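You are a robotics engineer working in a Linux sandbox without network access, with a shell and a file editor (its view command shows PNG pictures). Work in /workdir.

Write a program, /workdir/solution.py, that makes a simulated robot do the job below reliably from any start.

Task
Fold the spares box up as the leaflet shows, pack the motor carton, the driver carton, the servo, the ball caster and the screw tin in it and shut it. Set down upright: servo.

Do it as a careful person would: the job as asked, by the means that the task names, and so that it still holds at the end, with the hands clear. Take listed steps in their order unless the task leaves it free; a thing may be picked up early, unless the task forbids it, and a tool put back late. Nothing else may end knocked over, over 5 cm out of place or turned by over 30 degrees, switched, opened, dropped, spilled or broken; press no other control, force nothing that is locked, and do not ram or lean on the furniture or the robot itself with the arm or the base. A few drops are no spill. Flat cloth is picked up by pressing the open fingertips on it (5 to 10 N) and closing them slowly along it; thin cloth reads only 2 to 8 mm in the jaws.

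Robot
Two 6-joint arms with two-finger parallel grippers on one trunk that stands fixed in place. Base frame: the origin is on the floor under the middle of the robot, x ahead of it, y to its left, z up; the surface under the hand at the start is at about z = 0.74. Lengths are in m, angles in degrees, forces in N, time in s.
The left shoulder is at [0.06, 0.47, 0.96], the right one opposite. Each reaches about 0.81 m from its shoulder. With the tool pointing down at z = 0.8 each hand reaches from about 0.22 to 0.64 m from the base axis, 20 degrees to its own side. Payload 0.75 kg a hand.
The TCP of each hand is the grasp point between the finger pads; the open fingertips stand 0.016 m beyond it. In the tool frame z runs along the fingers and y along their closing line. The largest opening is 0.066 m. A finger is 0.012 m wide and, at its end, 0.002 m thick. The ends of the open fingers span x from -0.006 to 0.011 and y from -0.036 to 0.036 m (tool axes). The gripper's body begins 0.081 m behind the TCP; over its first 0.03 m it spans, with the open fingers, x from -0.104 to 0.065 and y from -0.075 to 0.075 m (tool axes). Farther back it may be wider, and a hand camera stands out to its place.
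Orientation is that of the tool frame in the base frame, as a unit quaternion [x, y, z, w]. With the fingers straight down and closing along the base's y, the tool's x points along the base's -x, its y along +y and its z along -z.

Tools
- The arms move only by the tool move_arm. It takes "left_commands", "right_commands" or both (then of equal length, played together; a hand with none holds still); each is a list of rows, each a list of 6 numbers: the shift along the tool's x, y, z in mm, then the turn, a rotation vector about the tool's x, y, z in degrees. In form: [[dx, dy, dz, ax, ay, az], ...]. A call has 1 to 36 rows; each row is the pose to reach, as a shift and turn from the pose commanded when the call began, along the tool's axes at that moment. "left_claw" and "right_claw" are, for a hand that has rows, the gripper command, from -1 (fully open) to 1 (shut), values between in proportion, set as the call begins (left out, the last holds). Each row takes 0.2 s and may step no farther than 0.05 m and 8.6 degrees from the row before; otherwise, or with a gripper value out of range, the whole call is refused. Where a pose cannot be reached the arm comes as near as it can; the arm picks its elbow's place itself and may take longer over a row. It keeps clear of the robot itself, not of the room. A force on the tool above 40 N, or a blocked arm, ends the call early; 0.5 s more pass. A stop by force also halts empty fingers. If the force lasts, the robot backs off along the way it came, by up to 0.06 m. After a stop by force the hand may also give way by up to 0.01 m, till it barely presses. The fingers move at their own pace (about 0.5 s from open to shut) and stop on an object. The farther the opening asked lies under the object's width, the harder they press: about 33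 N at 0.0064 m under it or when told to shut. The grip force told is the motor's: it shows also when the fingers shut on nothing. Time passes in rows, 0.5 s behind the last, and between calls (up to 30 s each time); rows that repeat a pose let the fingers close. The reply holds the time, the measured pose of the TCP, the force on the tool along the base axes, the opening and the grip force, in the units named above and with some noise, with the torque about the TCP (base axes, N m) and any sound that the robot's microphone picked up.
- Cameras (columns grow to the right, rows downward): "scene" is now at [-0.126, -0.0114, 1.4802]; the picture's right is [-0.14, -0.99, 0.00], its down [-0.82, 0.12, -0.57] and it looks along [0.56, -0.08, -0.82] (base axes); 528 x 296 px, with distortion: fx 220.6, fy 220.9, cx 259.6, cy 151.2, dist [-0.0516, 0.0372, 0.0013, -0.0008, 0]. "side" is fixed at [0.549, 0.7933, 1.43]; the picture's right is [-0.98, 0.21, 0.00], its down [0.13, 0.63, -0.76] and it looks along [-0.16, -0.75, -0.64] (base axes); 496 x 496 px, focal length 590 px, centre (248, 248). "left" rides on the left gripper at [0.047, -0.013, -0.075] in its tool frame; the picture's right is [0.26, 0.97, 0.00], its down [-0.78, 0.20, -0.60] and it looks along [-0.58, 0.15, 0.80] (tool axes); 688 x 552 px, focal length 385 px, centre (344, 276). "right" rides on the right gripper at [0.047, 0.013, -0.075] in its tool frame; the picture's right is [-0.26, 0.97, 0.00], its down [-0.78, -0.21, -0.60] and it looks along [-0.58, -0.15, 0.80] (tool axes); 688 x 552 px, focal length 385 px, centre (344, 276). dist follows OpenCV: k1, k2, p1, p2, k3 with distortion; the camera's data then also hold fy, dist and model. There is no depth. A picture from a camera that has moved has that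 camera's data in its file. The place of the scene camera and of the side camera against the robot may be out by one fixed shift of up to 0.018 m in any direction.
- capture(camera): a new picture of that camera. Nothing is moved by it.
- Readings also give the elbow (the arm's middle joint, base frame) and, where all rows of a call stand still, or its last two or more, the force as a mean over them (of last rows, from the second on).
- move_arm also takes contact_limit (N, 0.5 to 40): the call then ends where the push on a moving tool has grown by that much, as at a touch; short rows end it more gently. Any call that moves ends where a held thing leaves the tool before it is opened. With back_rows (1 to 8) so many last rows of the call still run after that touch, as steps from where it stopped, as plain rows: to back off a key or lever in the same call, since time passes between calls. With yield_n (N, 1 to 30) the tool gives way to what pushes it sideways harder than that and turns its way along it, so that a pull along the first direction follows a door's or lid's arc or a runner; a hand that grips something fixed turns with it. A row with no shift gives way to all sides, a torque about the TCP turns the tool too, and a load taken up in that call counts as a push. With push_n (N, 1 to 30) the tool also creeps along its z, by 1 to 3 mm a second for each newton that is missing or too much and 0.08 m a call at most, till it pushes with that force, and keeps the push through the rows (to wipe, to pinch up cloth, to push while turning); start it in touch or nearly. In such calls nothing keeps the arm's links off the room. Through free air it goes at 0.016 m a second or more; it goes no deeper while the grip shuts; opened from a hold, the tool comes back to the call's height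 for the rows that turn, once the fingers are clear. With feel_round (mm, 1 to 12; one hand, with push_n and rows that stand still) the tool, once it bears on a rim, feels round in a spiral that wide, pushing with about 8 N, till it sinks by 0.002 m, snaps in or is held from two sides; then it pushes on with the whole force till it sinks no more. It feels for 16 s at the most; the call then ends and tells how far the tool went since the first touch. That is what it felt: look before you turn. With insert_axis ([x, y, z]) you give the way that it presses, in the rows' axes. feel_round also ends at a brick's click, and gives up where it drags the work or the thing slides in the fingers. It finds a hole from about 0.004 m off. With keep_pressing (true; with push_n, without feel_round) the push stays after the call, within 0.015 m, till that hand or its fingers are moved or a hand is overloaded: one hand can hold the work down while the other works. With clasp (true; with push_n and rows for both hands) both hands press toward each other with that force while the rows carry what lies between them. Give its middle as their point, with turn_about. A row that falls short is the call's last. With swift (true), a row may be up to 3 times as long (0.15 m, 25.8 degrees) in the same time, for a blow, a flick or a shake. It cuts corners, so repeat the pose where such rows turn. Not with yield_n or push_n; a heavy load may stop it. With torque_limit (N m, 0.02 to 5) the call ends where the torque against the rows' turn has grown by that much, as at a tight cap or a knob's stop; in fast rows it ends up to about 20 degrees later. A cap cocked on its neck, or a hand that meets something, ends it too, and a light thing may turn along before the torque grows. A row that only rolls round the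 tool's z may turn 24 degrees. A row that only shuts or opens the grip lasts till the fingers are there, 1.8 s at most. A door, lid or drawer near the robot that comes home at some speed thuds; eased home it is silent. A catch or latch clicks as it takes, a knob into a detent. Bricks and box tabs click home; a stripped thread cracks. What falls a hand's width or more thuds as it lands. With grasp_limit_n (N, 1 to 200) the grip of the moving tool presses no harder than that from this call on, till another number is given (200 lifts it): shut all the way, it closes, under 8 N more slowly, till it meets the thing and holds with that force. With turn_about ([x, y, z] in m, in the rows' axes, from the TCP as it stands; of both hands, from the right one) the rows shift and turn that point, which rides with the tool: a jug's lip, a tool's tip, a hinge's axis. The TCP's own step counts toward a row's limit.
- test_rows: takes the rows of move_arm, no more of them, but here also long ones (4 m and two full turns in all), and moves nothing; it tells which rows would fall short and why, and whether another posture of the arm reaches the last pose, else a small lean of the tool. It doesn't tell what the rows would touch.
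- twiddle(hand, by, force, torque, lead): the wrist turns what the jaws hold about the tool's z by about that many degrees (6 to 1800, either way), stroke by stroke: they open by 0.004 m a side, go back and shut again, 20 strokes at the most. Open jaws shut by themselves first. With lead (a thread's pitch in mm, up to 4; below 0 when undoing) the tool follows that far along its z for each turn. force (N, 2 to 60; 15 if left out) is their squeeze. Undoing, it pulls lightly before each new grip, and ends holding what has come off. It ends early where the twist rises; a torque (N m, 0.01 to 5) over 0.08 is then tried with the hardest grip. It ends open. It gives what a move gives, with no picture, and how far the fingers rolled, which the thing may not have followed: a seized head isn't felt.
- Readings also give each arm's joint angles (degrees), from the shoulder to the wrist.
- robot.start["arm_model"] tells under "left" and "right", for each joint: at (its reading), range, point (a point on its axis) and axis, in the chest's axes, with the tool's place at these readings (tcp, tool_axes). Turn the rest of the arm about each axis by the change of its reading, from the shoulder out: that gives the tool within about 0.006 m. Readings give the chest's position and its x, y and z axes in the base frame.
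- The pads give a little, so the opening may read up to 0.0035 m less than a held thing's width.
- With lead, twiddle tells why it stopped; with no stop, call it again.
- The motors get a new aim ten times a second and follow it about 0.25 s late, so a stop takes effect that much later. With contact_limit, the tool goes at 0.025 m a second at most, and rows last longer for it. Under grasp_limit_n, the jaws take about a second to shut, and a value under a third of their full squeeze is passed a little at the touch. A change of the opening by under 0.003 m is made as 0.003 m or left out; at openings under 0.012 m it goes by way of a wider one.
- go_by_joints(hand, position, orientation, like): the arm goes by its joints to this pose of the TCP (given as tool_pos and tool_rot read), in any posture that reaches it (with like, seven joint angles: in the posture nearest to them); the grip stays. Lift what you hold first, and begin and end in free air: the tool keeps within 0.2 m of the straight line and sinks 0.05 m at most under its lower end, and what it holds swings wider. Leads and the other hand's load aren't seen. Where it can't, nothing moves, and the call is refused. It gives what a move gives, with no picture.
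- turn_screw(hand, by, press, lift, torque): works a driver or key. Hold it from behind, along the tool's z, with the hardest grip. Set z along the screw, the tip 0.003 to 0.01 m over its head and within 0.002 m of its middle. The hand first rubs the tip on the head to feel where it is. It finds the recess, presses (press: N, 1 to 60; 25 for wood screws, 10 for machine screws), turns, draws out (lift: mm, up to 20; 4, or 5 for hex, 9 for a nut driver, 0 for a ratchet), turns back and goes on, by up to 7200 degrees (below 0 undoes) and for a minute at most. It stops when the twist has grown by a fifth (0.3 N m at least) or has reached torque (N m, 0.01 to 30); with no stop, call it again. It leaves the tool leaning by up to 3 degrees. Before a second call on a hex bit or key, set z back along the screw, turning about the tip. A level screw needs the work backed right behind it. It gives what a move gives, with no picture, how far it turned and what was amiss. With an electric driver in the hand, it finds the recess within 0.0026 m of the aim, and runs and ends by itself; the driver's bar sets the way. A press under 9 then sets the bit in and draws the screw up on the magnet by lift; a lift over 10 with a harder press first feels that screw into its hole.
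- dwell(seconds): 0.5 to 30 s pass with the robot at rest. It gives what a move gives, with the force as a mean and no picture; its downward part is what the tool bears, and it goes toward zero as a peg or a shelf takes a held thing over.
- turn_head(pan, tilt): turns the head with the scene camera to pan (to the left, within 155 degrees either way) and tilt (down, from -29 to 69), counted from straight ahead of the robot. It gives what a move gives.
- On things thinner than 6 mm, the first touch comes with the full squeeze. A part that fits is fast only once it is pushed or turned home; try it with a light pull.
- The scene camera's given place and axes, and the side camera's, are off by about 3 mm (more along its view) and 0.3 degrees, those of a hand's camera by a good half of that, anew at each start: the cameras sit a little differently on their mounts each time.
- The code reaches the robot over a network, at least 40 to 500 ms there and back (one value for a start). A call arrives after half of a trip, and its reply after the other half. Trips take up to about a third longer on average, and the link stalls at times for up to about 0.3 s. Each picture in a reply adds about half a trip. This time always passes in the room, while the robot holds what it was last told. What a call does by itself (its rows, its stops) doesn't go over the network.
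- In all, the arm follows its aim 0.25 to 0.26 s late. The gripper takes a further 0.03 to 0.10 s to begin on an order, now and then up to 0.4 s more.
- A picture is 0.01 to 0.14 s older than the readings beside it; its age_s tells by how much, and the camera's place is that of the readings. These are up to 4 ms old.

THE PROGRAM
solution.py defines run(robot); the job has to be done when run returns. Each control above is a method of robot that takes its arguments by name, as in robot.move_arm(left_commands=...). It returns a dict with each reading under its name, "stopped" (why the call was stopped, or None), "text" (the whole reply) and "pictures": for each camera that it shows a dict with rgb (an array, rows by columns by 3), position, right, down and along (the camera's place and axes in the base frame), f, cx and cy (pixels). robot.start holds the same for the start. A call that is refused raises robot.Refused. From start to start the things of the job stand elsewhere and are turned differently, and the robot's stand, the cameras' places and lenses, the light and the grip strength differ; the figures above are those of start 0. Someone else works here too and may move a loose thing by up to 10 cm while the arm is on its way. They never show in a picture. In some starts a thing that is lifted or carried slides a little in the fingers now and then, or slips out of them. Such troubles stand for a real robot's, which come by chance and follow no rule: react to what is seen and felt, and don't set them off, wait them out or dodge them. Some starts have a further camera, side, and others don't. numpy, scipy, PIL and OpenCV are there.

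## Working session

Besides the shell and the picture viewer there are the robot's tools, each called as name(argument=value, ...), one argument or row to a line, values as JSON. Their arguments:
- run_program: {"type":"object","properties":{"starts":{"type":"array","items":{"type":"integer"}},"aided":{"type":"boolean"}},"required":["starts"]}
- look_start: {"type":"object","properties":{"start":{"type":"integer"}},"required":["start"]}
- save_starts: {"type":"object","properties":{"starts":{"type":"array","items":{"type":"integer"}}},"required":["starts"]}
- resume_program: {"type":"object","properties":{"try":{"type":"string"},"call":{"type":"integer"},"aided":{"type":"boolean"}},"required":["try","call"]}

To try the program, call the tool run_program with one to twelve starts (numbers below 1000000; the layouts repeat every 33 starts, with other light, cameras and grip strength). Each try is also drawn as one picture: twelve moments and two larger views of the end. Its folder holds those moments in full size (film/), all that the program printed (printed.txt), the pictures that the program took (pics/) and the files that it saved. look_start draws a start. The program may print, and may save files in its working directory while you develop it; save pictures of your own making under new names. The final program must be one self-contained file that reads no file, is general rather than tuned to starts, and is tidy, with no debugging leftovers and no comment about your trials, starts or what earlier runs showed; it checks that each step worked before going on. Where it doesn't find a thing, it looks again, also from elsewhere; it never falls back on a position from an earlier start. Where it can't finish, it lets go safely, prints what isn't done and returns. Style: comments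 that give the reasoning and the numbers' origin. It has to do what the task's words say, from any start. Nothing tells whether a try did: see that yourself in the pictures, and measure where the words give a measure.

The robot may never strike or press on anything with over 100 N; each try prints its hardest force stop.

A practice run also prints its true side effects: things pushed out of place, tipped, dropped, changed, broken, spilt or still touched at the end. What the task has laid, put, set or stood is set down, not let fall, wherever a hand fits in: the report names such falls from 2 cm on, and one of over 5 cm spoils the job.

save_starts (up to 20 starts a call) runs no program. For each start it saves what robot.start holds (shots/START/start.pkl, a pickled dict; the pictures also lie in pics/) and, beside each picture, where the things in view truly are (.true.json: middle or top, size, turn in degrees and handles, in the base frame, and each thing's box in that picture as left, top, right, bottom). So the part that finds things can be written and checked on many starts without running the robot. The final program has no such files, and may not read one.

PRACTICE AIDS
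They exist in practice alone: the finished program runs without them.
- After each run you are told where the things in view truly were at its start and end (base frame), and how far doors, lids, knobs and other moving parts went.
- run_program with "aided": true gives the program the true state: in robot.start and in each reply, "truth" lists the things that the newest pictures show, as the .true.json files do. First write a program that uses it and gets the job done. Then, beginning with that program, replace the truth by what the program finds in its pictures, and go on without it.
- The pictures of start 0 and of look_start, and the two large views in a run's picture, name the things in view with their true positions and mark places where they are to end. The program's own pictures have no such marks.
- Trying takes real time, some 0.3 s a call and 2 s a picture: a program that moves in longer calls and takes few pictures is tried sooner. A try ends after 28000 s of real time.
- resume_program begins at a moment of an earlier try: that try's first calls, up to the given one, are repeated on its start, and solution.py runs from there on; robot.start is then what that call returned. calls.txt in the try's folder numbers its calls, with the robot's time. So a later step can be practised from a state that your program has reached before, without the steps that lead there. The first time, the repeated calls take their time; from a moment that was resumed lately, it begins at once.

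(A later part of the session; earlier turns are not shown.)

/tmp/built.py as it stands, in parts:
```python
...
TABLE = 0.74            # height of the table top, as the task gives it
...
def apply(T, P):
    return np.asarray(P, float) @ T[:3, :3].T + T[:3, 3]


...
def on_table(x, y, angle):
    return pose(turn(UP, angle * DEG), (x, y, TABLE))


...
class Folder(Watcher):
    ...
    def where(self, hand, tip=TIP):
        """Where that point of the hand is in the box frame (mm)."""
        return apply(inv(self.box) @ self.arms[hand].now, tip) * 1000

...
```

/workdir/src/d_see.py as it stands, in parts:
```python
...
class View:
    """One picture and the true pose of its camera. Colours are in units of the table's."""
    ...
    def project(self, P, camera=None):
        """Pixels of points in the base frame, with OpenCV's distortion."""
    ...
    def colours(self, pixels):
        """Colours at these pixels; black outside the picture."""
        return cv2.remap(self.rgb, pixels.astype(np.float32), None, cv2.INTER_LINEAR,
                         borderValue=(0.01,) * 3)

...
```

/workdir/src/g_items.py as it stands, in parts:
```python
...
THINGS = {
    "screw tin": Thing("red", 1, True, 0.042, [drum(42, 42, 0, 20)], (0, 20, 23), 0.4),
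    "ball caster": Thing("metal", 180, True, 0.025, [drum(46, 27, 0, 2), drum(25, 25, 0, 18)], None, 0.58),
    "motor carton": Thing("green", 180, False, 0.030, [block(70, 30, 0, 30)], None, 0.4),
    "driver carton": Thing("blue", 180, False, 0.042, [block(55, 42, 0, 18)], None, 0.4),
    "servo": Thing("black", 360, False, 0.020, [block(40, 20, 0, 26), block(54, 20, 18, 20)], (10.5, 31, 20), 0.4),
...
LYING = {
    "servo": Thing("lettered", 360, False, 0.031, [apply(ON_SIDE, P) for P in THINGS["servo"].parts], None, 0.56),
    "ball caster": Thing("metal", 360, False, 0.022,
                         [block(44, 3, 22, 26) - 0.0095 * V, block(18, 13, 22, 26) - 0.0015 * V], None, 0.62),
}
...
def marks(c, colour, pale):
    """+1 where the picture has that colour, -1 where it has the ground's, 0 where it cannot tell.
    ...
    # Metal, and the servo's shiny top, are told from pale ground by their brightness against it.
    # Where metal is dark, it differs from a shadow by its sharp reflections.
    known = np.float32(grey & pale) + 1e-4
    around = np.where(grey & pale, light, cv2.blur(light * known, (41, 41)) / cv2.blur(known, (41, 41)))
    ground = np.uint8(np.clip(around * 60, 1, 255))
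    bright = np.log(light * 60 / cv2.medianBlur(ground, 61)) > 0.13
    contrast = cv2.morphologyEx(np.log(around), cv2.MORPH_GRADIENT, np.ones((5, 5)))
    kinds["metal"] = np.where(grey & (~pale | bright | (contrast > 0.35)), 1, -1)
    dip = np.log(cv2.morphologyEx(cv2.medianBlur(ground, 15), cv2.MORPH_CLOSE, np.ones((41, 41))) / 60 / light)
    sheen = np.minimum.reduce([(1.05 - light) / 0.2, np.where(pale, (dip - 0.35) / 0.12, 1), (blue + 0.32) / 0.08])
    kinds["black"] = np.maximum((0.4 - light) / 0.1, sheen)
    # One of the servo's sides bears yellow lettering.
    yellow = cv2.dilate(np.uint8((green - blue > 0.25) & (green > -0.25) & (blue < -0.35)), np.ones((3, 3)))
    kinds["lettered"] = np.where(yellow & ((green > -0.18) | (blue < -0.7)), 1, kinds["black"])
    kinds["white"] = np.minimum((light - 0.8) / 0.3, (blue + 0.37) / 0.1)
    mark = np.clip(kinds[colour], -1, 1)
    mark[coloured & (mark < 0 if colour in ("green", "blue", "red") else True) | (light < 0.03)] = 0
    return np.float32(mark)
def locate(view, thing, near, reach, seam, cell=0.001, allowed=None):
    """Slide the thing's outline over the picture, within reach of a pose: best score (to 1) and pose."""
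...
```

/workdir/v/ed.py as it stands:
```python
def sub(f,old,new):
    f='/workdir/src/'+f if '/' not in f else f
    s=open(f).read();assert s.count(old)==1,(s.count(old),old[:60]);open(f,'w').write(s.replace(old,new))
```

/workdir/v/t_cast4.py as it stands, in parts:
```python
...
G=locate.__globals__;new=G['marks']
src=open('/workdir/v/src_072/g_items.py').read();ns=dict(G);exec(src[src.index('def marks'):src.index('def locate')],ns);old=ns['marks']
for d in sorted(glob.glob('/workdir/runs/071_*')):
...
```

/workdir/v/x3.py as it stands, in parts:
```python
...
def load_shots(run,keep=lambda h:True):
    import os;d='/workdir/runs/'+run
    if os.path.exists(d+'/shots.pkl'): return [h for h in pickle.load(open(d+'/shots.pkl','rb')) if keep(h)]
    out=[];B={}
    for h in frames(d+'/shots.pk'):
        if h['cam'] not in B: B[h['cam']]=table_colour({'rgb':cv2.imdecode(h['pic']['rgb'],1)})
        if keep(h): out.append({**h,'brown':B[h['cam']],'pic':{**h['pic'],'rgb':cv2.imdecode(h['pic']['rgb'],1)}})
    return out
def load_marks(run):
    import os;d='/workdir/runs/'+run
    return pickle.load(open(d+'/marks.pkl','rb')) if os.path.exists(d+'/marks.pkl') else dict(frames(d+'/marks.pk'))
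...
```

```bash
cd /workdir; cat src/e_watch.py
```

```text
# ---------------------------------------------------------------- knowing where things are

# Views for the calibration: place on the blank, distance, lean back and aside, roll. They
# were picked by covariance analysis to leave about 0.6 mm at the fingertips during the work.
POSTURES = ((0, 0.3, 10, 0, 50), (0.04, 0.35, 10, -25, 100), (0.08, 0.3, 60, -25, 100),
            (0, 0.35, 45, -45, -50), (0.08, 0.35, 10, -45, 0), (0, 0.25, 60, 0, -150),
            (0.08, 0.3, 10, 25, -100), (0, 0.3, -10, 25, -50), (0.08, 0.3, -10, 45, 50),
            (0.08, 0.25, 10, 45, 150), (0.08, 0.35, 30, 25, 50))
ITEM_HEIGHT = 0.032     # of the tallest loose thing, which may stand anywhere
FLAT = dict.fromkeys(CREASES, 0.0)
# Corners of the gripper's slide and of its two cameras (tool frame), from the hand's pictures.
HULL = np.array([(x, y, z) for xs, ys, zs in (((-35, 0, 35), range(-78, 79, 26), (-112, -75)),
                                              ((-120, -88, -55), (-22, 0, 22), (-150, -95)),
                                              ((65,), (-28, 28), (-100, -78)))
                 for x in xs for y in ys for z in zs]) / 1000
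PLATFORM = np.where(GRID[..., 0] < 0.19, 0.1, 0)      # the robot's own, beside the table


def hand_points(T, width=OPEN):
    """Points on the hand's outside. The fingers widen by 0.026 m over their 0.076 m."""
    fingers = [(x + k * flare, side * (width / 2 + y * (0.002 + k * 0.026)), 0.016 - k * 0.076)
               for side in (-1, 1) for k in (0, 0.15, 0.3, 0.5, 0.75, 1)
               for x, flare in ((0, -0.034), (0.01, 0.018)) for y in (0, 1)]
    return apply(T, np.vstack([fingers, HULL]))


def stated(picture):
    """The camera's pose as the picture gives it."""
    axes = np.stack([picture[k] for k in ("right", "down", "along")], 1)
    return pose(Rot.from_matrix(axes).as_matrix(), picture["position"])


class Watcher(Body):
    """Calibrates the arms on the flat blank, then keeps track of the box and its creases."""

    def __init__(self, robot):
        super().__init__(robot)
        self.head, self.head_error = None, np.zeros(6)      # the scene camera's stated pose, and its error
        self.browns = {}                # the table's colour to each camera
        self.box, self.angles = None, dict(FLAT)
        self.edge = self.seam = None    # x of the table's near edge; y where it meets the grey bench
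        self.plain = self.brown = None  # the cells that are bare, and those of the brown table
        self.last_seen = None           # the cells' colours at the last look
        # Heights over the table. Till it is seen, the leaflet is taken to be as near as can be.
        self.ground = np.maximum(np.clip(2 * (GRID[..., 0] - 0.53), 0, 0.3), PLATFORM)

    def picture(self, name):
        return self.robot.capture(camera=name)["pictures"][name]

    def view(self, name, width=OPEN):
        """A new picture with its camera's true pose; a hand's own fingers are blacked out."""
        if name in HANDS:       # shut fingers would hide much; the wrist settles while they open
            self.grip(name, width, grasp_limit_n=FULL)
        picture = self.picture(name)
        if name not in self.browns:
            self.browns[name] = table_colour(picture)
        if name == "scene":
            self.head = stated(picture)
            return View(picture, self.browns[name], self.head @ twist(self.head_error), (0.0005, 0.02 * DEG))
        arm = self.arms[name]
        view = View(picture, self.browns[name], arm.camera(arm.q))
        fingers = hand_points(arm.now, arm.width)[:-len(HULL)].reshape(2, -1, 3)
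        for finger in fingers:
            outline = cv2.convexHull(view.project(finger).round().astype(np.int32))
            cv2.fillConvexPoly(view.rgb, outline, (0.01,) * 3)
        return view

    def reaches(self, hand, T, bent=14):
        """Whether T is well within reach, with the wrist `bent` enough to turn every way."""
        arm = self.arms[hand]
        q, miss = arm.solve(T, arm.posture(T))
        spare = np.ptp(arm.limits, axis=1) / 2 - abs(q - arm.limits.mean(1))
        return miss < 0.001 and q[4] >= bent * DEG and np.all(spare > np.radians([4, 2, 10, 4, 4, 4]))

    def box_heights(self, spare=4):
        """How high the box stands over each cell, with some cells to spare round it."""
        card = np.zeros(self.ground.shape, np.float32)
        for P in faces(self.box, self.angles) if self.box is not None else []:
            card = np.maximum(card, grid_cover([P]) * np.float32(P[:, 2].max() - TABLE))
        return cv2.dilate(card, np.ones((2 * spare + 1,) * 2))

    def heights(self, least=ITEM_HEIGHT):
        """How high anything may stand over each cell."""
        return np.maximum(np.maximum(self.ground, least), self.box_heights())

    def room(self, T, heights, width=OPEN):
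        """By how much the hand at T clears these heights."""
        P = hand_points(T, width)
        return np.min(P[:, 2] - TABLE - lookup(heights, P))

    def travel(self, hand, T, depth=2):
        """Go by the joints; where that would swing the hand into something, by a point above."""
        arm, heights = self.arms[hand], self.heights()
        way = [arm.actual(q) for q in np.linspace(arm.q, arm.solve(T, arm.posture(T))[0], 13)]
        room = [self.room(W, heights) for W in way]
        worst = int(np.argmin(room))
        if depth and room[worst] < min(0.03, room[0] - 0.004, room[-1] - 0.004):
            inward = unit((arm.shoulder - way[worst][:3, 3]) * (1, 1, 0))
            for k in np.arange(0.04, 0.2, 0.02):
                via = shifted(way[worst], k * (UP + 0.5 * inward))
                if self.room(via, heights) > 0.05 and self.reaches(hand, via, 0):
                    self.travel(hand, via, depth - 1)
                    self.travel(hand, T, depth - 1)
                    return
        self.jump(hand, T)

    def viewpoint(self, hand, target, distance, back=0, aside=0, roll=0):
        """Tool pose from which the hand's camera sees the target, clear of the fingers; or None.

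        The hand leans `back` towards its shoulder and `aside`, and further back if it must.
        """
        arm = self.arms[hand]
        out, heights = unit((target - arm.shoulder) * (1, 1, 0)), self.heights()
        across = np.cross(UP, out)
        for more, farther in sorted(product(range(0, 48, 8), (0, 0.04, 0.08)), key=lambda c: c[0] + 200 * c[1]):
            along = np.tan(min(back + more, 65) * DEG) * out + np.tan(aside * DEG) * across - UP
            R = tool_axes(along, across) @ turn(Z, roll * DEG)
            sight = (distance + farther) * unit([-0.42, 0.11 * arm.side, 0.9])
            T = pose(R, target - R @ (arm.mount[:3, 3] + sight))
            if self.room(T, heights) > 0.035 and self.reaches(hand, T, 0):
                return T
        return None

    def above(self, T, way=UP, least=0.0):
        """The pose moved that way till the hand is clear of everything."""
        heights = self.heights()
        for k in np.arange(least, 0.2, 0.01):
            if self.room(shifted(T, k * way), heights) > 0.02:
                break
        return shifted(T, k * way)

    def rise(self, hand):
        """Lift the hand clear of everything."""
        T = self.above(self.arms[hand].now)
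        if apart(T, self.arms[hand].now)[0] > 0.005:
            self.follow(hand, [T], hold=0, relax=False)

    def away(self, hand):
        """Take the arm out of the other's way and out of the head camera's view of the work."""
        side = self.arms[hand].side
        T = pose(tool_axes([0.1, 0, -1], V), [0.33, 0.5 * side, 1.02])
        if apart(T, self.arms[hand].now)[0] > 0.03:
            self.rise(hand)
            self.travel(hand, T)

    def find_blank(self):
        """Search all that the arms can reach, with the head in several directions. Returns the view."""
        for pan, tilt in ((5, 55), (20, 50), (-10, 60)):
            self.take(self.robot.turn_head(pan=pan, tilt=tilt))
            view = self.view("scene")
            score, box = search(view, on_table(0.42, 0.12, 0), FLAT, 0.3, range(-60, 61, 3))
            if score > 0.55:
                self.box = fit([view], box, FLAT, (0.006, 2 * DEG), {})[0]
                return view
        raise GiveUp("the flat blank is not to be seen")

    def sighting(self, name, view):
        """The camera's pose against the flat blank and the matrix that weighs its error, if enough shows."""
        view.spread = np.repeat([0.012, 2.5 * DEG], 3)
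        _, _, count, cov = fit([view], self.box, FLAT, (1e-6, 1e-6), {})
        if count < 70:
            return []
        weight = np.linalg.inv(np.linalg.cholesky(cov[3:, 3:] / 4 + np.diag(np.repeat([2e-4, 4e-4], 3) ** 2)))
        return [(name, self.head if name == "scene" else self.arms[name].q, inv(self.box) @ view.camera, weight)]

    def adjust(self, sightings, box):
        """Find the errors of arms and head, and the blank's place, that explain all sightings
        (Gauss-Newton). Returns each sighting's miss, in units of its own spread."""
        spread = np.r_[Arm.SPREAD, Arm.SPREAD, [0.009] * 3, [0.3 * DEG] * 3, 0.03, 0.03, 0.1]
        own = {"left": np.arange(20), "right": np.arange(20, 40), "scene": np.arange(40, 46)}

        def place(e):
            return box @ twist([*e[46:48], 0, 0, 0, e[48]])

        def miss(x, name, reading, seen, weight):
            e = x * spread
            errors = e[own[name]]
            camera = reading @ twist(errors) if name == "scene" else self.arms[name].camera(reading, errors)
            E = inv(place(e) @ seen) @ camera
            return weight @ np.r_[E[:3, 3], rotvec(E)]

        x, nudge = np.zeros(len(spread)), 1e-4 * np.eye(len(spread))
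        for k in range(5):
            misses = np.array([miss(x, *s) for s in sightings])
            H, g = np.eye(len(x)), x.copy()
            for s, r in zip(sightings, misses):
                J = np.zeros((6, len(x)))
                for i in (*own[s[0]], 46, 47, 48):
                    J[:, i] = (miss(x + nudge[i], *s) - r) / 1e-4
                w = 1 if k < 2 else 1 / (1 + r @ r / 36)    # once it is near, outliers count less
                H, g = H + w * J.T @ J, g + w * J.T @ r
            x -= np.linalg.solve(H, g)
        e = x * spread
        self.box, self.head_error = place(e), e[own["scene"]]
        for hand in HANDS:
            self.arms[hand].errors = e[own[hand]]
        return misses

    def feel_friction(self, hand):
        """Up and down through free air over the place of work, to learn the joints' lags."""
        T = pose(tool_axes(-UP, V), (0.4, 0.05 * self.arms[hand].side, TABLE + 0.07))
        self.travel(hand, T)
        for height in (0.04, 0) * 4:
            self.follow(hand, [shifted(T, UP * height)], free=True)

    def calibrate(self):
        """Show the flat blank to each hand's camera in postures as varied as the work's."""
        for hand in HANDS:
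            self.grip(hand, OPEN)
            self.away(hand)
        for _ in range(3):
            first = self.find_blank()
            box, sightings = self.box, self.sighting("scene", first)
            for hand in HANDS:
                arm = self.arms[hand]
                for k, (v, distance, back, aside, roll) in enumerate(POSTURES):
                    target = apply(self.box, [0, 0.02 + v * arm.side, 0])
                    T = self.viewpoint(hand, target, distance, back, aside * arm.side, roll * arm.side)
                    if T is None:
                        continue
                    self.travel(hand, T)
                    view = self.view(hand)
                    reach = 0.08 if k == 0 else 0.024       # the first view takes out most of the error
                    found = search(view, self.box, FLAT, reach, np.linspace(-125, 125, 11) * reach)[1]
                    view.camera = self.box @ inv(found) @ view.camera
                    sightings += self.sighting(hand, view)
                    if k % 3 == 0:
                        self.adjust(sightings, box)
                self.feel_friction(hand)
                self.away(hand)
            misses = self.adjust(sightings, box)
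            self.report(sightings, misses)
            before = self.box
            view = self.find_blank()
            names = [s[0] for s, m in zip(sightings, misses) if np.linalg.norm(m) < 8]
            # If someone has shifted the blank meanwhile, the sightings do not belong together.
            if apart(before, self.box)[0] < 0.003 and min(map(names.count, HANDS)) >= 5:
                self.map_fixtures(view)
                return
        raise GiveUp("the hands' cameras do not agree about the blank")

    def hidden(self, view):
        """The cells of the table that the box hides in this view."""
        return grid_cover([cast(P, view.camera[:3, 3]) for P in faces(self.box, self.angles)])

    def survey(self, view):
        """Map what is bare of the brown table and of the grey bench to its right. Returns the first."""
        c, x = view.colours(view.project(GRID)), GRID[..., 0]
        under_box = cv2.dilate(self.hidden(view), np.ones((5, 5))) > 0
        wood = (is_wood(c) & (c[..., 1] > 0.7) | under_box) & (x > 0.24)
        rows = (x[:, 0] > 0.27) & (x[:, 0] < 0.78)
        seam = int(np.argmax(wood[rows].mean(0) > 0.4))
        shade = np.log(c / np.median(c[rows, max(seam - 10, 0):max(seam - 2, 1)], (0, 1)))
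        bench = (np.ptp(shade, axis=2) < 0.1) & (abs(shade[..., 1]) < 0.2)
        wood[:, :seam] = bench[:, seam:] = False
        self.seam, self.plain = GRID[0, seam, 1], wood | bench
        self.plain[:, seam - 2:seam + 2] = self.plain[:, seam - 3, None] & self.plain[:, seam + 2, None]
        return wood

    def map_fixtures(self, view):
        """Map what stays where it is: the table's edge, the leaflets and what is on the bench."""
        c, x, y = view.colours(view.project(GRID)), GRID[..., 0], GRID[..., 1]
        wood = self.survey(view)
        self.edge = x[np.argmax(wood[:, y[0] >= self.seam].mean(1) > 0.3), 0]
        # The leaflets face the robot and lean back by 29 degrees, so they rise with the distance.
        white = cv2.morphologyEx(np.uint8(is_card(c) & ~self.plain & (x > 0.5)), cv2.MORPH_CLOSE, np.ones((5, 1)))
        sheets = cv2.morphologyEx(white, cv2.MORPH_OPEN, np.ones((25, 25)))
        foot = np.float32(np.where(sheets.any(0), x[sheets.argmax(0), 0], 9))[None]
        foot[foot > cv2.erode(foot, np.ones((1, 25))) + 0.014] = 9     # slanting edges are only perspective
        rise = np.clip(1.9 * (x + 0.008 - cv2.erode(foot, np.ones((1, 3)))), 0, 0.3)
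        # Farther on the bench stand someone else's things, which are all kept clear of.
        self.ground = np.maximum(np.where(y < self.seam - 0.18, np.maximum(self.ground, 0.05), rise), PLATFORM)
        # Only where the table is known to be brown does white mean card.
        table = cv2.morphologyEx(np.uint8(wood), cv2.MORPH_CLOSE, np.ones((21, 21)))
        self.brown = cv2.erode(table, np.ones((3, 3))) * (rise == 0)
        self.last_seen = c

    def evidence(self, view):
        """For each pixel, +1 for card before the brown table and -1 for the bare table."""
        rims = cv2.findContours(np.uint8(self.brown), cv2.RETR_EXTERNAL, cv2.CHAIN_APPROX_NONE)[0]
        known = view.cover([GRID[r[:, 0, 1], r[:, 0, 0]] for r in rims])
        tint = np.log(view.rgb[..., 2] / view.rgb[..., 0])      # 0.32 where they mix half and half
        valid = (tint > -0.17) & (tint < 0.75) & (view.rgb[..., 1] > np.interp(tint, [0.1, 0.3], [0.4, 0.85]))
        return np.clip((tint - 0.32) / 0.15, -1, known) * valid

    def look(self, ranges, far=False, close=True):
        """Measure the box, and the creases that may lie anywhere in their `ranges`.

        The head's camera looks across the box, and the left hand's, from `close` by, along it. The
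        `far` side wall rises along both lines of sight, unless the hand goes right over it.
        """
        views = []
        if close:
            self.rise("left")
            target = apply(self.box, [0.05 * far, 0.03, 0.02])
            T = self.viewpoint("left", target, 0.42, 12, -10, 40 + 30 * far)
            if T is not None:
                self.travel("left", T)
                views.append(self.view("left"))
        views.append(self.view("scene"))
        box, angles = self.track(views, ranges)
        # Apart from its blurred rim and its shaded outside, little but the red tin may look brown.
        scene, shape = views[-1], faces(box, angles)
        signs = self.evidence(scene)[(cv2.erode(scene.cover(shape), np.ones((3, 3))) > 0) & ~shaded(scene, shape)]
        if not signs.size or np.mean(signs < -0.5) > 0.15 or np.mean(signs > 0.5) < 0.15:
            raise Upset("the box does not look as it should")
        self.box, self.angles = box, angles
        self.last_seen = scene.colours(scene.project(GRID))

    def track(self, views, ranges):
        """The box's pose and crease angles that agree best with the views."""
        signs, cameras = [self.evidence(v) for v in views], [v.camera for v in views]

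        def agreement(box, angles):
            shape = faces(box, angles)
            covered = sum(np.sum(e * v.cover(shape)) for e, v in zip(signs, views))
            # Where the pictures cannot tell, the expected angle wins.
            return covered - 3 * sum(abs(angles[n] - self.angles[n]) for n in ranges)

        def fitted(box, angles, doubt):
            for view, camera in zip(views, cameras):
                view.camera = camera
            loose = {n: doubt if n in ranges else 0.7 for n in CREASES if n in ranges or abs(angles[n]) > 3}
            return fit(views, box, angles, (0.005, 1.5 * DEG), loose)[:2]

        def refine(box):
            # Most of the outline does not depend on the doubtful creases, so the box comes first.
            box, angles = fitted(box, self.angles, 10)
            # The lid rides on the back wall, so these two are also tried together.
            for names in [("back", "lid")] * ("lid" in ranges) + [(n,) for n in ranges] * 2:
                tried = [[np.clip(angles[n], *ranges[n]), *np.arange(*ranges[n], 4.0 * len(names))] for n in names]
                angles = max([{**angles, **dict(zip(names, a))} for a in product(*tried)],
                             key=lambda a: agreement(box, a))
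            found = fitted(box, angles, 3)
            return agreement(*found), found

        score, best = refine(self.box)
        # Someone may have moved the box, or it may have slid under the hand.
        slid = search(views[-1], self.box, best[1], 0.14, range(-36, 37, 3), self.brown)[1]
        gap, turned = apart(slid, best[0])
        if gap > 0.008 or turned > 3 * DEG:
            best = max((score, best), refine(slid), key=lambda found: found[0])[1]
        # A crease that was bent right over comes to rest more repeatably than it can be seen.
        angles = {n: best[1][n] if n in ranges and (a < 60 or abs(best[1][n] - a) > 10) else a
                  for n, a in self.angles.items()}
        return fitted(best[0], angles, 0.7)[0], angles

    def check_box(self, most=40):
        """If many cells show table where the last look had card, someone has shifted the box."""
        view = self.view("scene")
        bare = is_card(self.last_seen) & is_wood(view.colours(view.project(GRID))) & (self.hidden(view) > 0)
        self.note("bare %d" % bare.sum()) if bare.sum() > 15 else None
        if bare.sum() > most:
            raise Upset("the box has been moved")
```

```bash
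cd /workdir; sed -n '/SABOTAGE servo/,$p' runs/076_start1022/log.txt | cut -c1-150 | head -70; echo; grep -n "check_box" src/*.py
```

```text
772 SABOTAGE servo laid in (0.373 0.003 0) 
775 bare 68 (0.373 0.003 0) 
778 in box screw tin 0.56 True [ 2. -1.] (0.373 0.003 0) 
778   match ball caster 0.58 lying 0.49 (0.373 0.003 0) 
778 in box ball caster 0.58 True [-4.  1.] (0.373 0.003 0) 
778 in box motor carton 0.80 True [ 0. -2.] (0.373 0.003 0) 
778 in box driver carton 0.87 True [ 2. -2.] (0.373 0.003 0) 
778   match servo 0.09 lying 0.30 (0.373 0.003 0) 
778 in box servo 0.09 True [-1.  5.] (0.373 0.003 0) 
780 find servo 0.34 (0.373 0.003 0) 
783   match servo 0.24 lying 0.54 (0.373 0.003 0) 
783 inspect servo 0.54 LYING (0.373 0.003 0) 
787   match servo 0.26 lying 0.49 (0.373 0.003 0) 
787 inspect servo 0.26 (0.373 0.003 0) 
790 bare 66 (0.373 0.003 0) 
793 in box screw tin 0.56 True [ 2. -1.] (0.373 0.003 0) 
793   match ball caster 0.57 lying 0.50 (0.373 0.003 0) 
793 in box ball caster 0.57 True [-4.  1.] (0.373 0.003 0) 
793 in box motor carton 0.80 True [ 0. -2.] (0.373 0.003 0) 
793 in box driver carton 0.87 True [ 2. -2.] (0.373 0.003 0) 
795 find servo 0.31 (0.373 0.003 0) 
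798   match servo 0.27 lying 0.45 (0.373 0.003 0) 
798 inspect servo 0.27 (0.373 0.003 0) 
798 find servo 0.24 (0.373 0.003 0) 
801   match servo 0.17 lying 0.18 (0.373 0.003 0) 
801 inspect servo 0.17 (0.373 0.003 0) 
801 find servo 0.23 (0.373 0.003 0) 
804   match servo 0.24 lying 0.20 (0.373 0.003 0) 
804 inspect servo 0.24 (0.373 0.003 0) 
807 find servo 0.23 (0.373 0.003 0) 
810   match servo 0.21 lying 0.19 (0.373 0.003 0) 
810 inspect servo 0.21 (0.373 0.003 0) 
810 find servo 0.23 (0.373 0.003 0) 
813   match servo 0.05 lying 0.06 (0.373 0.003 0) 
813 inspect servo 0.05 (0.373 0.003 0) 
813 find servo 0.22 (0.373 0.003 0) 
816   match servo 0.09 lying 0.06 (0.373 0.003 0) 
816 inspect servo 0.09 (0.373 0.003 0) 
819 find servo 0.21 (0.373 0.003 0) 
822   match servo 0.22 lying 0.20 (0.373 0.003 0) 
822 inspect servo 0.22 (0.373 0.003 0) 
822 find servo 0.20 (0.373 0.003 0) 
825   match servo 0.29 lying 0.35 (0.373 0.003 0) 
825 inspect servo 0.29 (0.373 0.003 0) 
825 find servo 0.19 (0.373 0.003 0) 
828 find servo 0.13 (0.373 0.003 0) 
831 find servo 0.32 (0.373 0.003 0) 
834   match servo 0.25 lying 0.20 (0.373 0.003 0) 
834 inspect servo 0.25 (0.373 0.003 0) 
834 find servo 0.21 (0.373 0.003 0) 
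837   match servo 0.19 lying 0.14 (0.373 0.003 0) 
837 inspect servo 0.19 (0.373 0.003 0) 
837 find servo 0.19 (0.373 0.003 0) 
840 bare 66 (0.373 0.003 0) 
840 UPSET the box has been moved (0.373 0.003 0) 
843 things screw[-45,37,13] ball [6,38,14] motor[51,5,18] drive[-45,-20,12] servo[6,-22,13] t90
844 look err(-0.2 -2.0 -0.3) back=32/35 (0.369 -0.001 -0)
848 look err(0.4 -1.5 -0.4) back=32/35 (0.370 -0.001 -0)
865 look err(0.7 -1.7 -0.5) back=32/35 (0.370 0.038 -0)
871 in box screw tin 0.56 True [3. 0.] (0.373 0.041 0) 
871   match ball caster 0.54 lying 0.51 (0.373 0.041 0) 
871 in box ball caster 0.54 True [-0.  1.] (0.373 0.041 0) 
871 in box motor carton 0.79 True [ 0. -1.] (0.373 0.041 0) 
871 in box driver carton 0.89 True [ 3. -1.] (0.373 0.041 0) 
873 find servo 0.34 (0.373 0.041 0) 
876   match servo 0.24 lying 0.53 (0.373 0.041 0) 
876 inspect servo 0.53 LYING (0.373 0.041 0) 
880   match servo 0.24 lying 0.49 (0.373 0.041 0) 
880 inspect servo 0.24 (0.373 0.041 0) 
886 in box screw tin 0.56 True [3. 0.] (0.373 0.041 0) 

src/e_watch.py:350:    def check_box(self, most=40):
src/f_fold.py:49:            self.check_box()
src/f_fold.py:52:            self.check_box()
src/h_job.py:204:        self.check_box(250)     # the shadows of what is packed look brown, too
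```

```bash
cd /workdir; grep -v "in box\|match ball\|bare" runs/076_start1019/log.txt | sed -n '/crease the lid.s flap/,$p' | cut -c1-140 | sed -n '22,90p'; echo ======; grep -v "in box\|match ball\|bare" runs/076_start1021/log.txt | sed -n '/crease the lid.s flap/,$p' | cut -c1-140 | sed -n '25,75p'; cat v/topple.py
```

```text
910 put (0.354 0.002 0) tip[-45, -17, 10] F[-2, -2, -2] w41.1 
924   match servo 0.83 lying 0.49 (0.354 0.002 0) 
924 inspect servo 0.83 (0.354 0.002 0) 
927   match servo 0.82 lying 0.49 (0.354 0.002 0) 
927 inspect servo 0.82 (0.354 0.002 0) 
931 before servo 0.26 1.0 (0.354 0.002 0) 
934 got (0.354 0.002 0) tip[40, -139, 10] F[-3, -2, 0] w53.0 
935 over (0.354 0.002 0) tip[41, -124, 32] F[-14, -18, 4] w53.0 
937 put (0.354 0.002 0) tip[41, -122, 15] F[9, 11, -3] w53.0 
941 TOPPLED servo 90 [ 0.4   -0.115  0.75 ] 166.0
945   match servo 0.32 lying 0.73 (0.354 0.002 0) 
945 inspect servo 0.73 LYING (0.354 0.002 0) 
949   match servo 0.28 lying 0.71 (0.354 0.002 0) 
949 inspect servo 0.71 LYING (0.354 0.002 0) 
955 before servo 0.58 2.2 (0.354 0.002 0) 
957 got (0.354 0.002 0) tip[41, -117, 7] F[-7, -7, 0] w53.0 
959 over (0.354 0.002 0) tip[-72, -157, 47] F[6, 12, -7] w53.0 
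962 put (0.354 0.002 0) tip[-70, -156, 8] F[3, 2, -2] w53.0 
967   match servo 0.42 lying 0.42 (0.354 0.002 0) 
967 inspect servo 0.42 (0.354 0.002 0) 
971 before servo 0.54 8.2 (0.354 0.002 0) 
974 UPSET the fingers do not get down beside the servo (0.354 0.002 0) 
978 things screw[-43,38,13] ball [9,44,14] motor[55,12,18] drive[-42,-19,12] servo[-62,-151,10] t90
979 look err(-1.0 -1.2 -0.3) back=32/36 lid=5/1 (0.358 -0.001 -0)
983 look err(-1.8 -1.0 -0.2) back=32/36 lid=5/1 (0.358 -0.001 0)
994   match servo 0.37 lying 0.34 (0.354 0.002 0) 
994 inspect servo 0.37 (0.354 0.002 0) 
994 find servo 0.70 (0.354 0.002 0) 
997   match servo 0.36 lying 0.38 (0.354 0.002 0) 
997 inspect servo 0.36 (0.354 0.002 0) 
997 find servo 0.25 (0.354 0.002 0) 
1000   match servo 0.30 lying 0.53 (0.354 0.002 0) 
1000 inspect servo 0.53 LYING (0.354 0.002 0) 
1004   match servo 0.38 lying 0.38 (0.354 0.002 0) 
1004 inspect servo 0.38 (0.354 0.002 0) 
1012 find servo 0.70 (0.354 0.002 0) 
1015   match servo 0.37 lying 0.38 (0.354 0.002 0) 
1015 inspect servo 0.37 (0.354 0.002 0) 
1015 find servo 0.24 (0.354 0.002 0) 
1018   match servo 0.29 lying 0.50 (0.354 0.002 0) 
1018 inspect servo 0.29 (0.354 0.002 0) 
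1018 find servo 0.21 (0.354 0.002 0) 
1021   match servo 0.17 lying 0.12 (0.354 0.002 0) 
1021 inspect servo 0.17 (0.354 0.002 0) 
1024 find servo 0.31 (0.354 0.002 0) 
1027   match servo 0.25 lying 0.18 (0.354 0.002 0) 
1027 inspect servo 0.25 (0.354 0.002 0) 
1027 find servo 0.30 (0.354 0.002 0) 
1030   match servo 0.03 lying 0.01 (0.354 0.002 0) 
1030 inspect servo 0.03 (0.354 0.002 0) 
1030 find servo 0.27 (0.354 0.002 0) 
1033   match servo 0.34 lying 0.20 (0.354 0.002 0) 
1033 inspect servo 0.34 (0.354 0.002 0) 
1036 find servo 0.51 (0.354 0.002 0) 
1039   match servo 0.39 lying 0.38 (0.354 0.002 0) 
1039 inspect servo 0.39 (0.354 0.002 0) 
1039 find servo 0.25 (0.354 0.002 0) 
1042   match servo 0.40 lying 0.26 (0.354 0.002 0) 
1042 inspect servo 0.40 (0.354 0.002 0) 
1042 find servo 0.24 (0.354 0.002 0) 
1045   match servo 0.36 lying 0.51 (0.354 0.002 0) 
1045 inspect servo 0.51 LYING (0.354 0.002 0) 
1049   match servo 0.38 lying 0.38 (0.354 0.002 0) 
1049 inspect servo 0.38 (0.354 0.002 0) 
1057 find servo 0.70 (0.354 0.002 0) 
1060   match servo 0.37 lying 0.37 (0.354 0.002 0) 
1060 inspect servo 0.37 (0.354 0.002 0) 
1060 find servo 0.23 (0.354 0.002 0) 
1063   match servo 0.30 lying 0.49 (0.354 0.002 0) 
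======
745   match servo 0.52 lying 0.47 (0.355 0.000 0) 
745 inspect servo 0.52 (0.355 0.000 0) 
745 TOPPLE parks
751 before servo 0.88 1.0 (0.355 0.000 0) 
754 got (0.355 0.000 0) tip[-61, -124, 9] F[-1, -2, 0] w19.1 
755 over (0.355 0.000 0) tip[27, -141, 49] F[-9, -11, 2] w19.1 
757 put (0.355 0.000 0) tip[27, -141, 9] F[-5, -8, 0] w19.1 
762   match servo 0.63 lying 0.48 (0.355 0.000 0) 
762 inspect servo 0.63 (0.355 0.000 0) 
766 before servo 0.29 0.0 (0.355 0.000 0) 
769 got (0.355 0.000 0) tip[25, -139, 9] F[3, 2, -1] w53.0 
770 over (0.355 0.000 0) tip[22, -124, 31] F[-12, -21, 4] w53.0 
773 put (0.355 0.001 0) tip[23, -124, 17] F[-8, -16, 2] w53.0 
777 TOPPLED servo 90 [ 0.376 -0.121  0.75 ] 6.0
781   match servo 0.24 lying 0.49 (0.356 0.001 0) 
781 inspect servo 0.24 (0.356 0.001 0) 
781 find servo 0.36 (0.356 0.001 0) 
784   match servo 0.26 lying 0.42 (0.356 0.001 0) 
784 inspect servo 0.26 (0.356 0.001 0) 
784 find servo 0.23 (0.356 0.001 0) 
787   match servo 0.30 lying 0.38 (0.356 0.001 0) 
787 inspect servo 0.30 (0.356 0.001 0) 
787 find servo 0.21 (0.356 0.001 0) 
790   match servo 0.05 lying 0.11 (0.356 0.001 0) 
790 inspect servo 0.05 (0.356 0.001 0) 
793 find servo 0.28 (0.356 0.001 0) 
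796   match servo 0.00 lying 0.00 (0.356 0.001 0) 
796 inspect servo 0.00 (0.356 0.001 0) 
796 find servo 0.25 (0.356 0.001 0) 
799   match servo 0.26 lying 0.19 (0.356 0.001 0) 
799 inspect servo 0.26 (0.356 0.001 0) 
799 find servo 0.24 (0.356 0.001 0) 
802   match servo 0.06 lying 0.04 (0.356 0.001 0) 
802 inspect servo 0.06 (0.356 0.001 0) 
805 find servo 0.25 (0.356 0.001 0) 
808   match servo 0.29 lying 0.33 (0.356 0.001 0) 
808 inspect servo 0.29 (0.356 0.001 0) 
808 find servo 0.22 (0.356 0.001 0) 
811   match servo 0.26 lying 0.46 (0.356 0.001 0) 
811 inspect servo 0.26 (0.356 0.001 0) 
811 find servo 0.20 (0.356 0.001 0) 
814   match servo 0.31 lying 0.23 (0.356 0.001 0) 
814 inspect servo 0.31 (0.356 0.001 0) 
817 find servo 0.23 (0.356 0.001 0) 
820   match servo 0.29 lying 0.21 (0.356 0.001 0) 
820 inspect servo 0.29 (0.356 0.001 0) 
820 find servo 0.16 (0.356 0.001 0) 
823 find servo 0.50 (0.356 0.001 0) 
826   match servo 0.26 lying 0.40 (0.356 0.001 0) 
826 inspect servo 0.26 (0.356 0.001 0) 
826 find servo 0.26 (0.356 0.001 0) 
"""practice only: lay a thing on its side with the robot, then forget that it happened"""
from x3 import *
def topple(e,name):
    for k in range(3):
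        if name not in e.things: e.find_all([name])
        if name not in e.things or not e.inspect(name,e.things[name]): e.p('TOPPLE not found');return False
        if (e.shapes[name] is not THINGS[name]): return True
        thing=THINGS[name];H=e.clutter(name)
        for tilt,spin,flip in product((30,40,20),(0,180),(1,-1)):
            T=e.things[name]@pose(turn(UP,spin*DEG))
            R=tool_axes([0,np.sin(tilt*DEG),-np.cos(tilt*DEG)],flip*U)
            G=pose(R,np.array([0,0.001,0.4*tall(thing)])-R@TIP)
            edge=about(np.eye(4),V*thing.width/2,U,-70)
            poses=[shifted(T@blend(np.eye(4),edge,s),UP*0.02) for s in np.linspace(0,1,12)]
            goal=shifted(poses[-1],-UP*0.016)
            if e.room(T@G,H)>-0.003 and e.handy(T@G) and e.handy(goal@G) and e.passable([W@G for W in poses],H):
                was=e.things[name]
                e.shift(name,Grasp(0,T,G,thing.width if thing.round else long(thing),OPEN,tilt),[T,*poses,goal])
                e.things[name]=was;e.away('right');e.cap('scene');e.p('TOPPLED',name,e.tthings[name].get('tilt'),np.round(e.tthings[name]['centre'],3),e.tthings[name]['yaw']);return True
        e.p('TOPPLE parks');e.map_table()
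        if not e.park(name): break
    e.p('TOPPLE failed');return False
def short(e):
    e.calibrate();e.find_all(THINGS);e.map_table()
    for name in ('servo','ball caster'):
        try:
            if not topple(e,name): continue
            e.p('missing',e.find_all([name]))
            for k in range(4):
                if not e.inspect(name,e.things[name]) : break
                t=e.tthings[name];e.p('state',name,(e.shapes[name] is not THINGS[name]),t.get('tilt'),np.round(1000*(np.array(t['centre'])-(inv(e.gauge)@e.things[name])[:3,3])),t['yaw'],round(rotvec(e.things[name])[2]/DEG))
                if not (e.shapes[name] is not THINGS[name]): break
                e.map_table()
                if not e.stow(name): e.p('STUCK');break
                e.cap('right')
        except Upset as m:
            e.p('UPSET',m);e.withdraw()
    e.withdraw()

def full(e):
    """whole job; servo and/or caster are laid over just before packing"""
    whole_to(e,0,8)
    place=e.place('pack');e.slide(place);e.let_go();e.saw();e.map_table()
    for name in ('servo','ball caster'):
        try: topple(e,name)
        except Upset as m: e.p('UPSET in topple',m);e.withdraw()
        e.shapes[name]=THINGS[name]
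    e.mark('toppled');whole(e,9)
def whole_to(e,first,last):
    e.calibrate();e.mark('calibrated')
    for k,(text,step,doubts) in enumerate(e.steps()):
        if first<=k<=last: e.do(step,doubts);e.mark('%d %s'%(k,text))
```

```bash
cd /workdir/v; cat > t_sv6.py <<'EOF'
from x3 import *
for run,ns in (('076_start1019',(967,994,997,1004,1015,1039)),('076_start1021',(745,762,781,784,826))):
    seam=list(load_marks(run).values())[0]['seam']
    for s in load_shots(run,lambda h:h['n'] in ns):
        t=s['things']['servo'];c=apply(s['gauge'],t['centre']);v=View(s['pic'],s['brown'],s['camera'])
        near=on_table(*c[:2],0)
        print(run,s['n'],t.get('tilt'),[round(float(locate(v,k['servo'],near,0.02,seam)[0]),2) for k in (THINGS,LYING)])
EOF
python t_sv6.py
cat > e.py <<'EOF'
from ed import sub
sub('g_items.py','''for P in THINGS["servo"].parts], None, 0.56),''','''for P in THINGS["servo"].parts], None, 0.6),''')
sub('g_items.py','''drum''','''drum''') if 0 else None
EOF
python e.py; grep -n "least" ../src/g_items.py | head -20
```

```text
076_start1019 967 90 [0.62, 0.78]
076_start1019 994 90 [0.65, 0.73]
076_start1019 997 90 [0.61, 0.65]
076_start1019 1004 90 [0.66, 0.7]
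076_start1019 1015 90 [0.62, 0.66]
076_start1019 1039 90 [0.64, 0.65]
076_start1021 745 0 [0.78, 0.58]
076_start1021 762 0 [0.81, 0.68]
076_start1021 781 90 [0.15, 0.81]
076_start1021 784 90 [0.14, 0.8]
076_start1021 826 90 [0.15, 0.8]
19:Thing = namedtuple("Thing", "colour period round width parts patch least")
193:            if other[0] > max(best[0] + 0.1, LYING[name].least):
203:        if score > self.shapes[name].least:
248:        near, reach, least = (self.slot(name), 0.015, 0.25) if name in self.packed else (self.slot(), 0.08, 0.35)
251:        if score > least:
253:        return score > least
285:            least = (width + 0.01) / np.cos(skew * DEG) + 0.012 * slope       # the pads are 0.012 m wide
289:            if least > OPEN + 0.003 or off + slope * width / 2 > side / 2 - 0.008 or jaws[:3, 0] @ out < -0.3:
297:                for opening in np.minimum([least + 0.008, least], OPEN):
304:                            + 4000 * short + 8 * (opening == least))
374:        self.travel(hand, self.above(T, least=0.06))
456:        """Put the thing in its place in the box, or at least more handily; False if it cannot be moved."""
```

```bash
cd /workdir/v; cat > t_sv7.py <<'EOF'
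from x3 import *
tiles=[]
for run,ns in (('076_start1019',(967,994,997,1004,1015,1039)),('076_start1021',(745,762))):
    seam=list(load_marks(run).values())[0]['seam']
    for h in load_shots(run,lambda h:h['n'] in ns):
        t=h['things']['servo'];c=apply(h['gauge'],t['centre']);v=View(h['pic'],h['brown'],h['camera'])
        s=np.arange(-80,81)*0.001
        P=np.r_[c[:2],TABLE]+np.stack(np.meshgrid(s,s,[0],indexing='ij'),-1)[:,:,0]
        c=v.colours(v.project(P));pale=P[...,1]<seam+0.004
        ms=[np.dstack([(marks(c,k,pale)+1)*127]*3).astype(np.uint8) for k in ('black','white')]
        tiles.append(np.vstack([np.clip(c*np.array([150,117,94])*0.8,0,255).astype(np.uint8),*ms]))
cv2.imwrite('../pics/t.png',np.hstack(tiles)[...,::-1])
EOF
python t_sv7.py
```

```text
(no output)
```

View /workdir/pics/t.png

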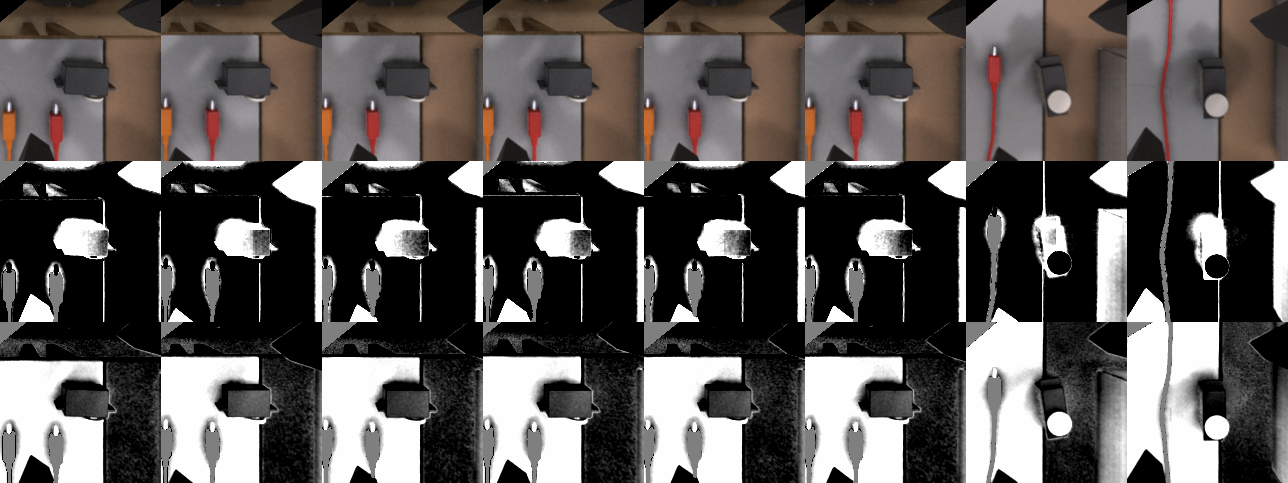

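```bash
cd /workdir/v; cat > e.py <<'EOF'
from ed import sub
sub('g_items.py','''    dip = np.log(cv2.morphologyEx(cv2.medianBlur(ground, 15), cv2.MORPH_CLOSE, np.ones((41, 41))) / 60 / light)
''','''    filled = cv2.morphologyEx(np.where(pale, cv2.medianBlur(ground, 15), 255), cv2.MORPH_CLOSE, np.ones((41, 41)))
    dip = np.log(filled / 60 / light)
''')
EOF
python e.py; python t_sv6.py; python t_sv2.py | grep -v "neg\|err"; cat ../runs/076_*/log.txt | grep "match ball" | awk '{d=$7-$5; if ($7>0.55) print $5,$7,d}' | sort -k3 -n | tail -12
```

```text
076_start1019 967 90 [0.59, 0.86]
076_start1019 994 90 [0.59, 0.88]
076_start1019 997 90 [0.6, 0.82]
076_start1019 1004 90 [0.6, 0.84]
076_start1019 1015 90 [0.6, 0.85]
076_start1019 1039 90 [0.61, 0.75]
076_start1021 745 0 [0.84, 0.67]
076_start1021 762 0 [0.8, 0.7]
076_start1021 781 90 [0.19, 0.79]
076_start1021 784 90 [0.24, 0.8]
076_start1021 826 90 [0.24, 0.79]
[]
  ('bench', False, 'ly') 25 [0.5  0.51 0.61 0.68 0.69]
  ('bench', False, 'ly-up') 25 [-0.32 -0.3  -0.26 -0.14 -0.13]
  ('bench', False, 'up') 25 [0.79 0.8  0.83 0.88 0.89]
  ('bench', True, 'ly') 19 [0.69 0.78 0.83 0.87 0.93]
  ('bench', True, 'ly-up') 19 [0.21 0.27 0.53 0.63 0.67]
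  ('bench', True, 'up') 19 [0.17 0.19 0.27 0.6  0.69]
  ('empty', False, 'ly') 43 [0.25 0.29 0.37 0.41 0.44]
  ('empty', False, 'up') 43 [0.27 0.31 0.34 0.39 0.45]
  ('false', False, 'ly') 67 [-1.    0.04  0.4   0.51  0.53]
  ('false', False, 'up') 67 [-1.2   0.05  0.28  0.36  0.43]
  ('in', False, 'ly') 52 [0.43 0.45 0.53 0.67 0.7 ]
  ('in', False, 'ly-up') 52 [-0.3  -0.26 -0.22 -0.16 -0.12]
  ('in', False, 'up') 52 [0.56 0.69 0.77 0.84 0.9 ]
  ('in', True, 'ly') 16 [0.68 0.77 0.84 0.89 0.9 ]
  ('in', True, 'ly-up') 16 [0.23 0.24 0.41 0.52 0.55]
  ('in', True, 'up') 16 [0.22 0.26 0.44 0.6  0.61]
  ('other', False, 'ly') 47 [0.11 0.15 0.23 0.31 0.33]
  ('other', False, 'up') 47 [0.07 0.09 0.16 0.24 0.26]
  ('table', False, 'ly') 49 [0.31 0.44 0.54 0.63 0.68]
  ('table', False, 'ly-up') 49 [-0.4  -0.36 -0.25 -0.2  -0.13]
  ('table', False, 'up') 49 [0.45 0.72 0.84 0.88 0.91]
  ('table', True, 'ly') 18 [0.82 0.84 0.87 0.89 0.89]
  ('table', True, 'ly-up') 18 [0.36 0.37 0.53 0.7  0.73]
  ('table', True, 'up') 18 [0.16 0.17 0.32 0.49 0.51]
0.67 0.57 -0.1
0.69 0.59 -0.1
0.66 0.57 -0.09
0.63 0.56 -0.07
0.63 0.56 -0.07
0.66 0.60 -0.06
0.62 0.57 -0.05
0.66 0.62 -0.04
0.62 0.59 -0.03
0.61 0.59 -0.02
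0.61 0.60 -0.01
0.56 0.56 0
```

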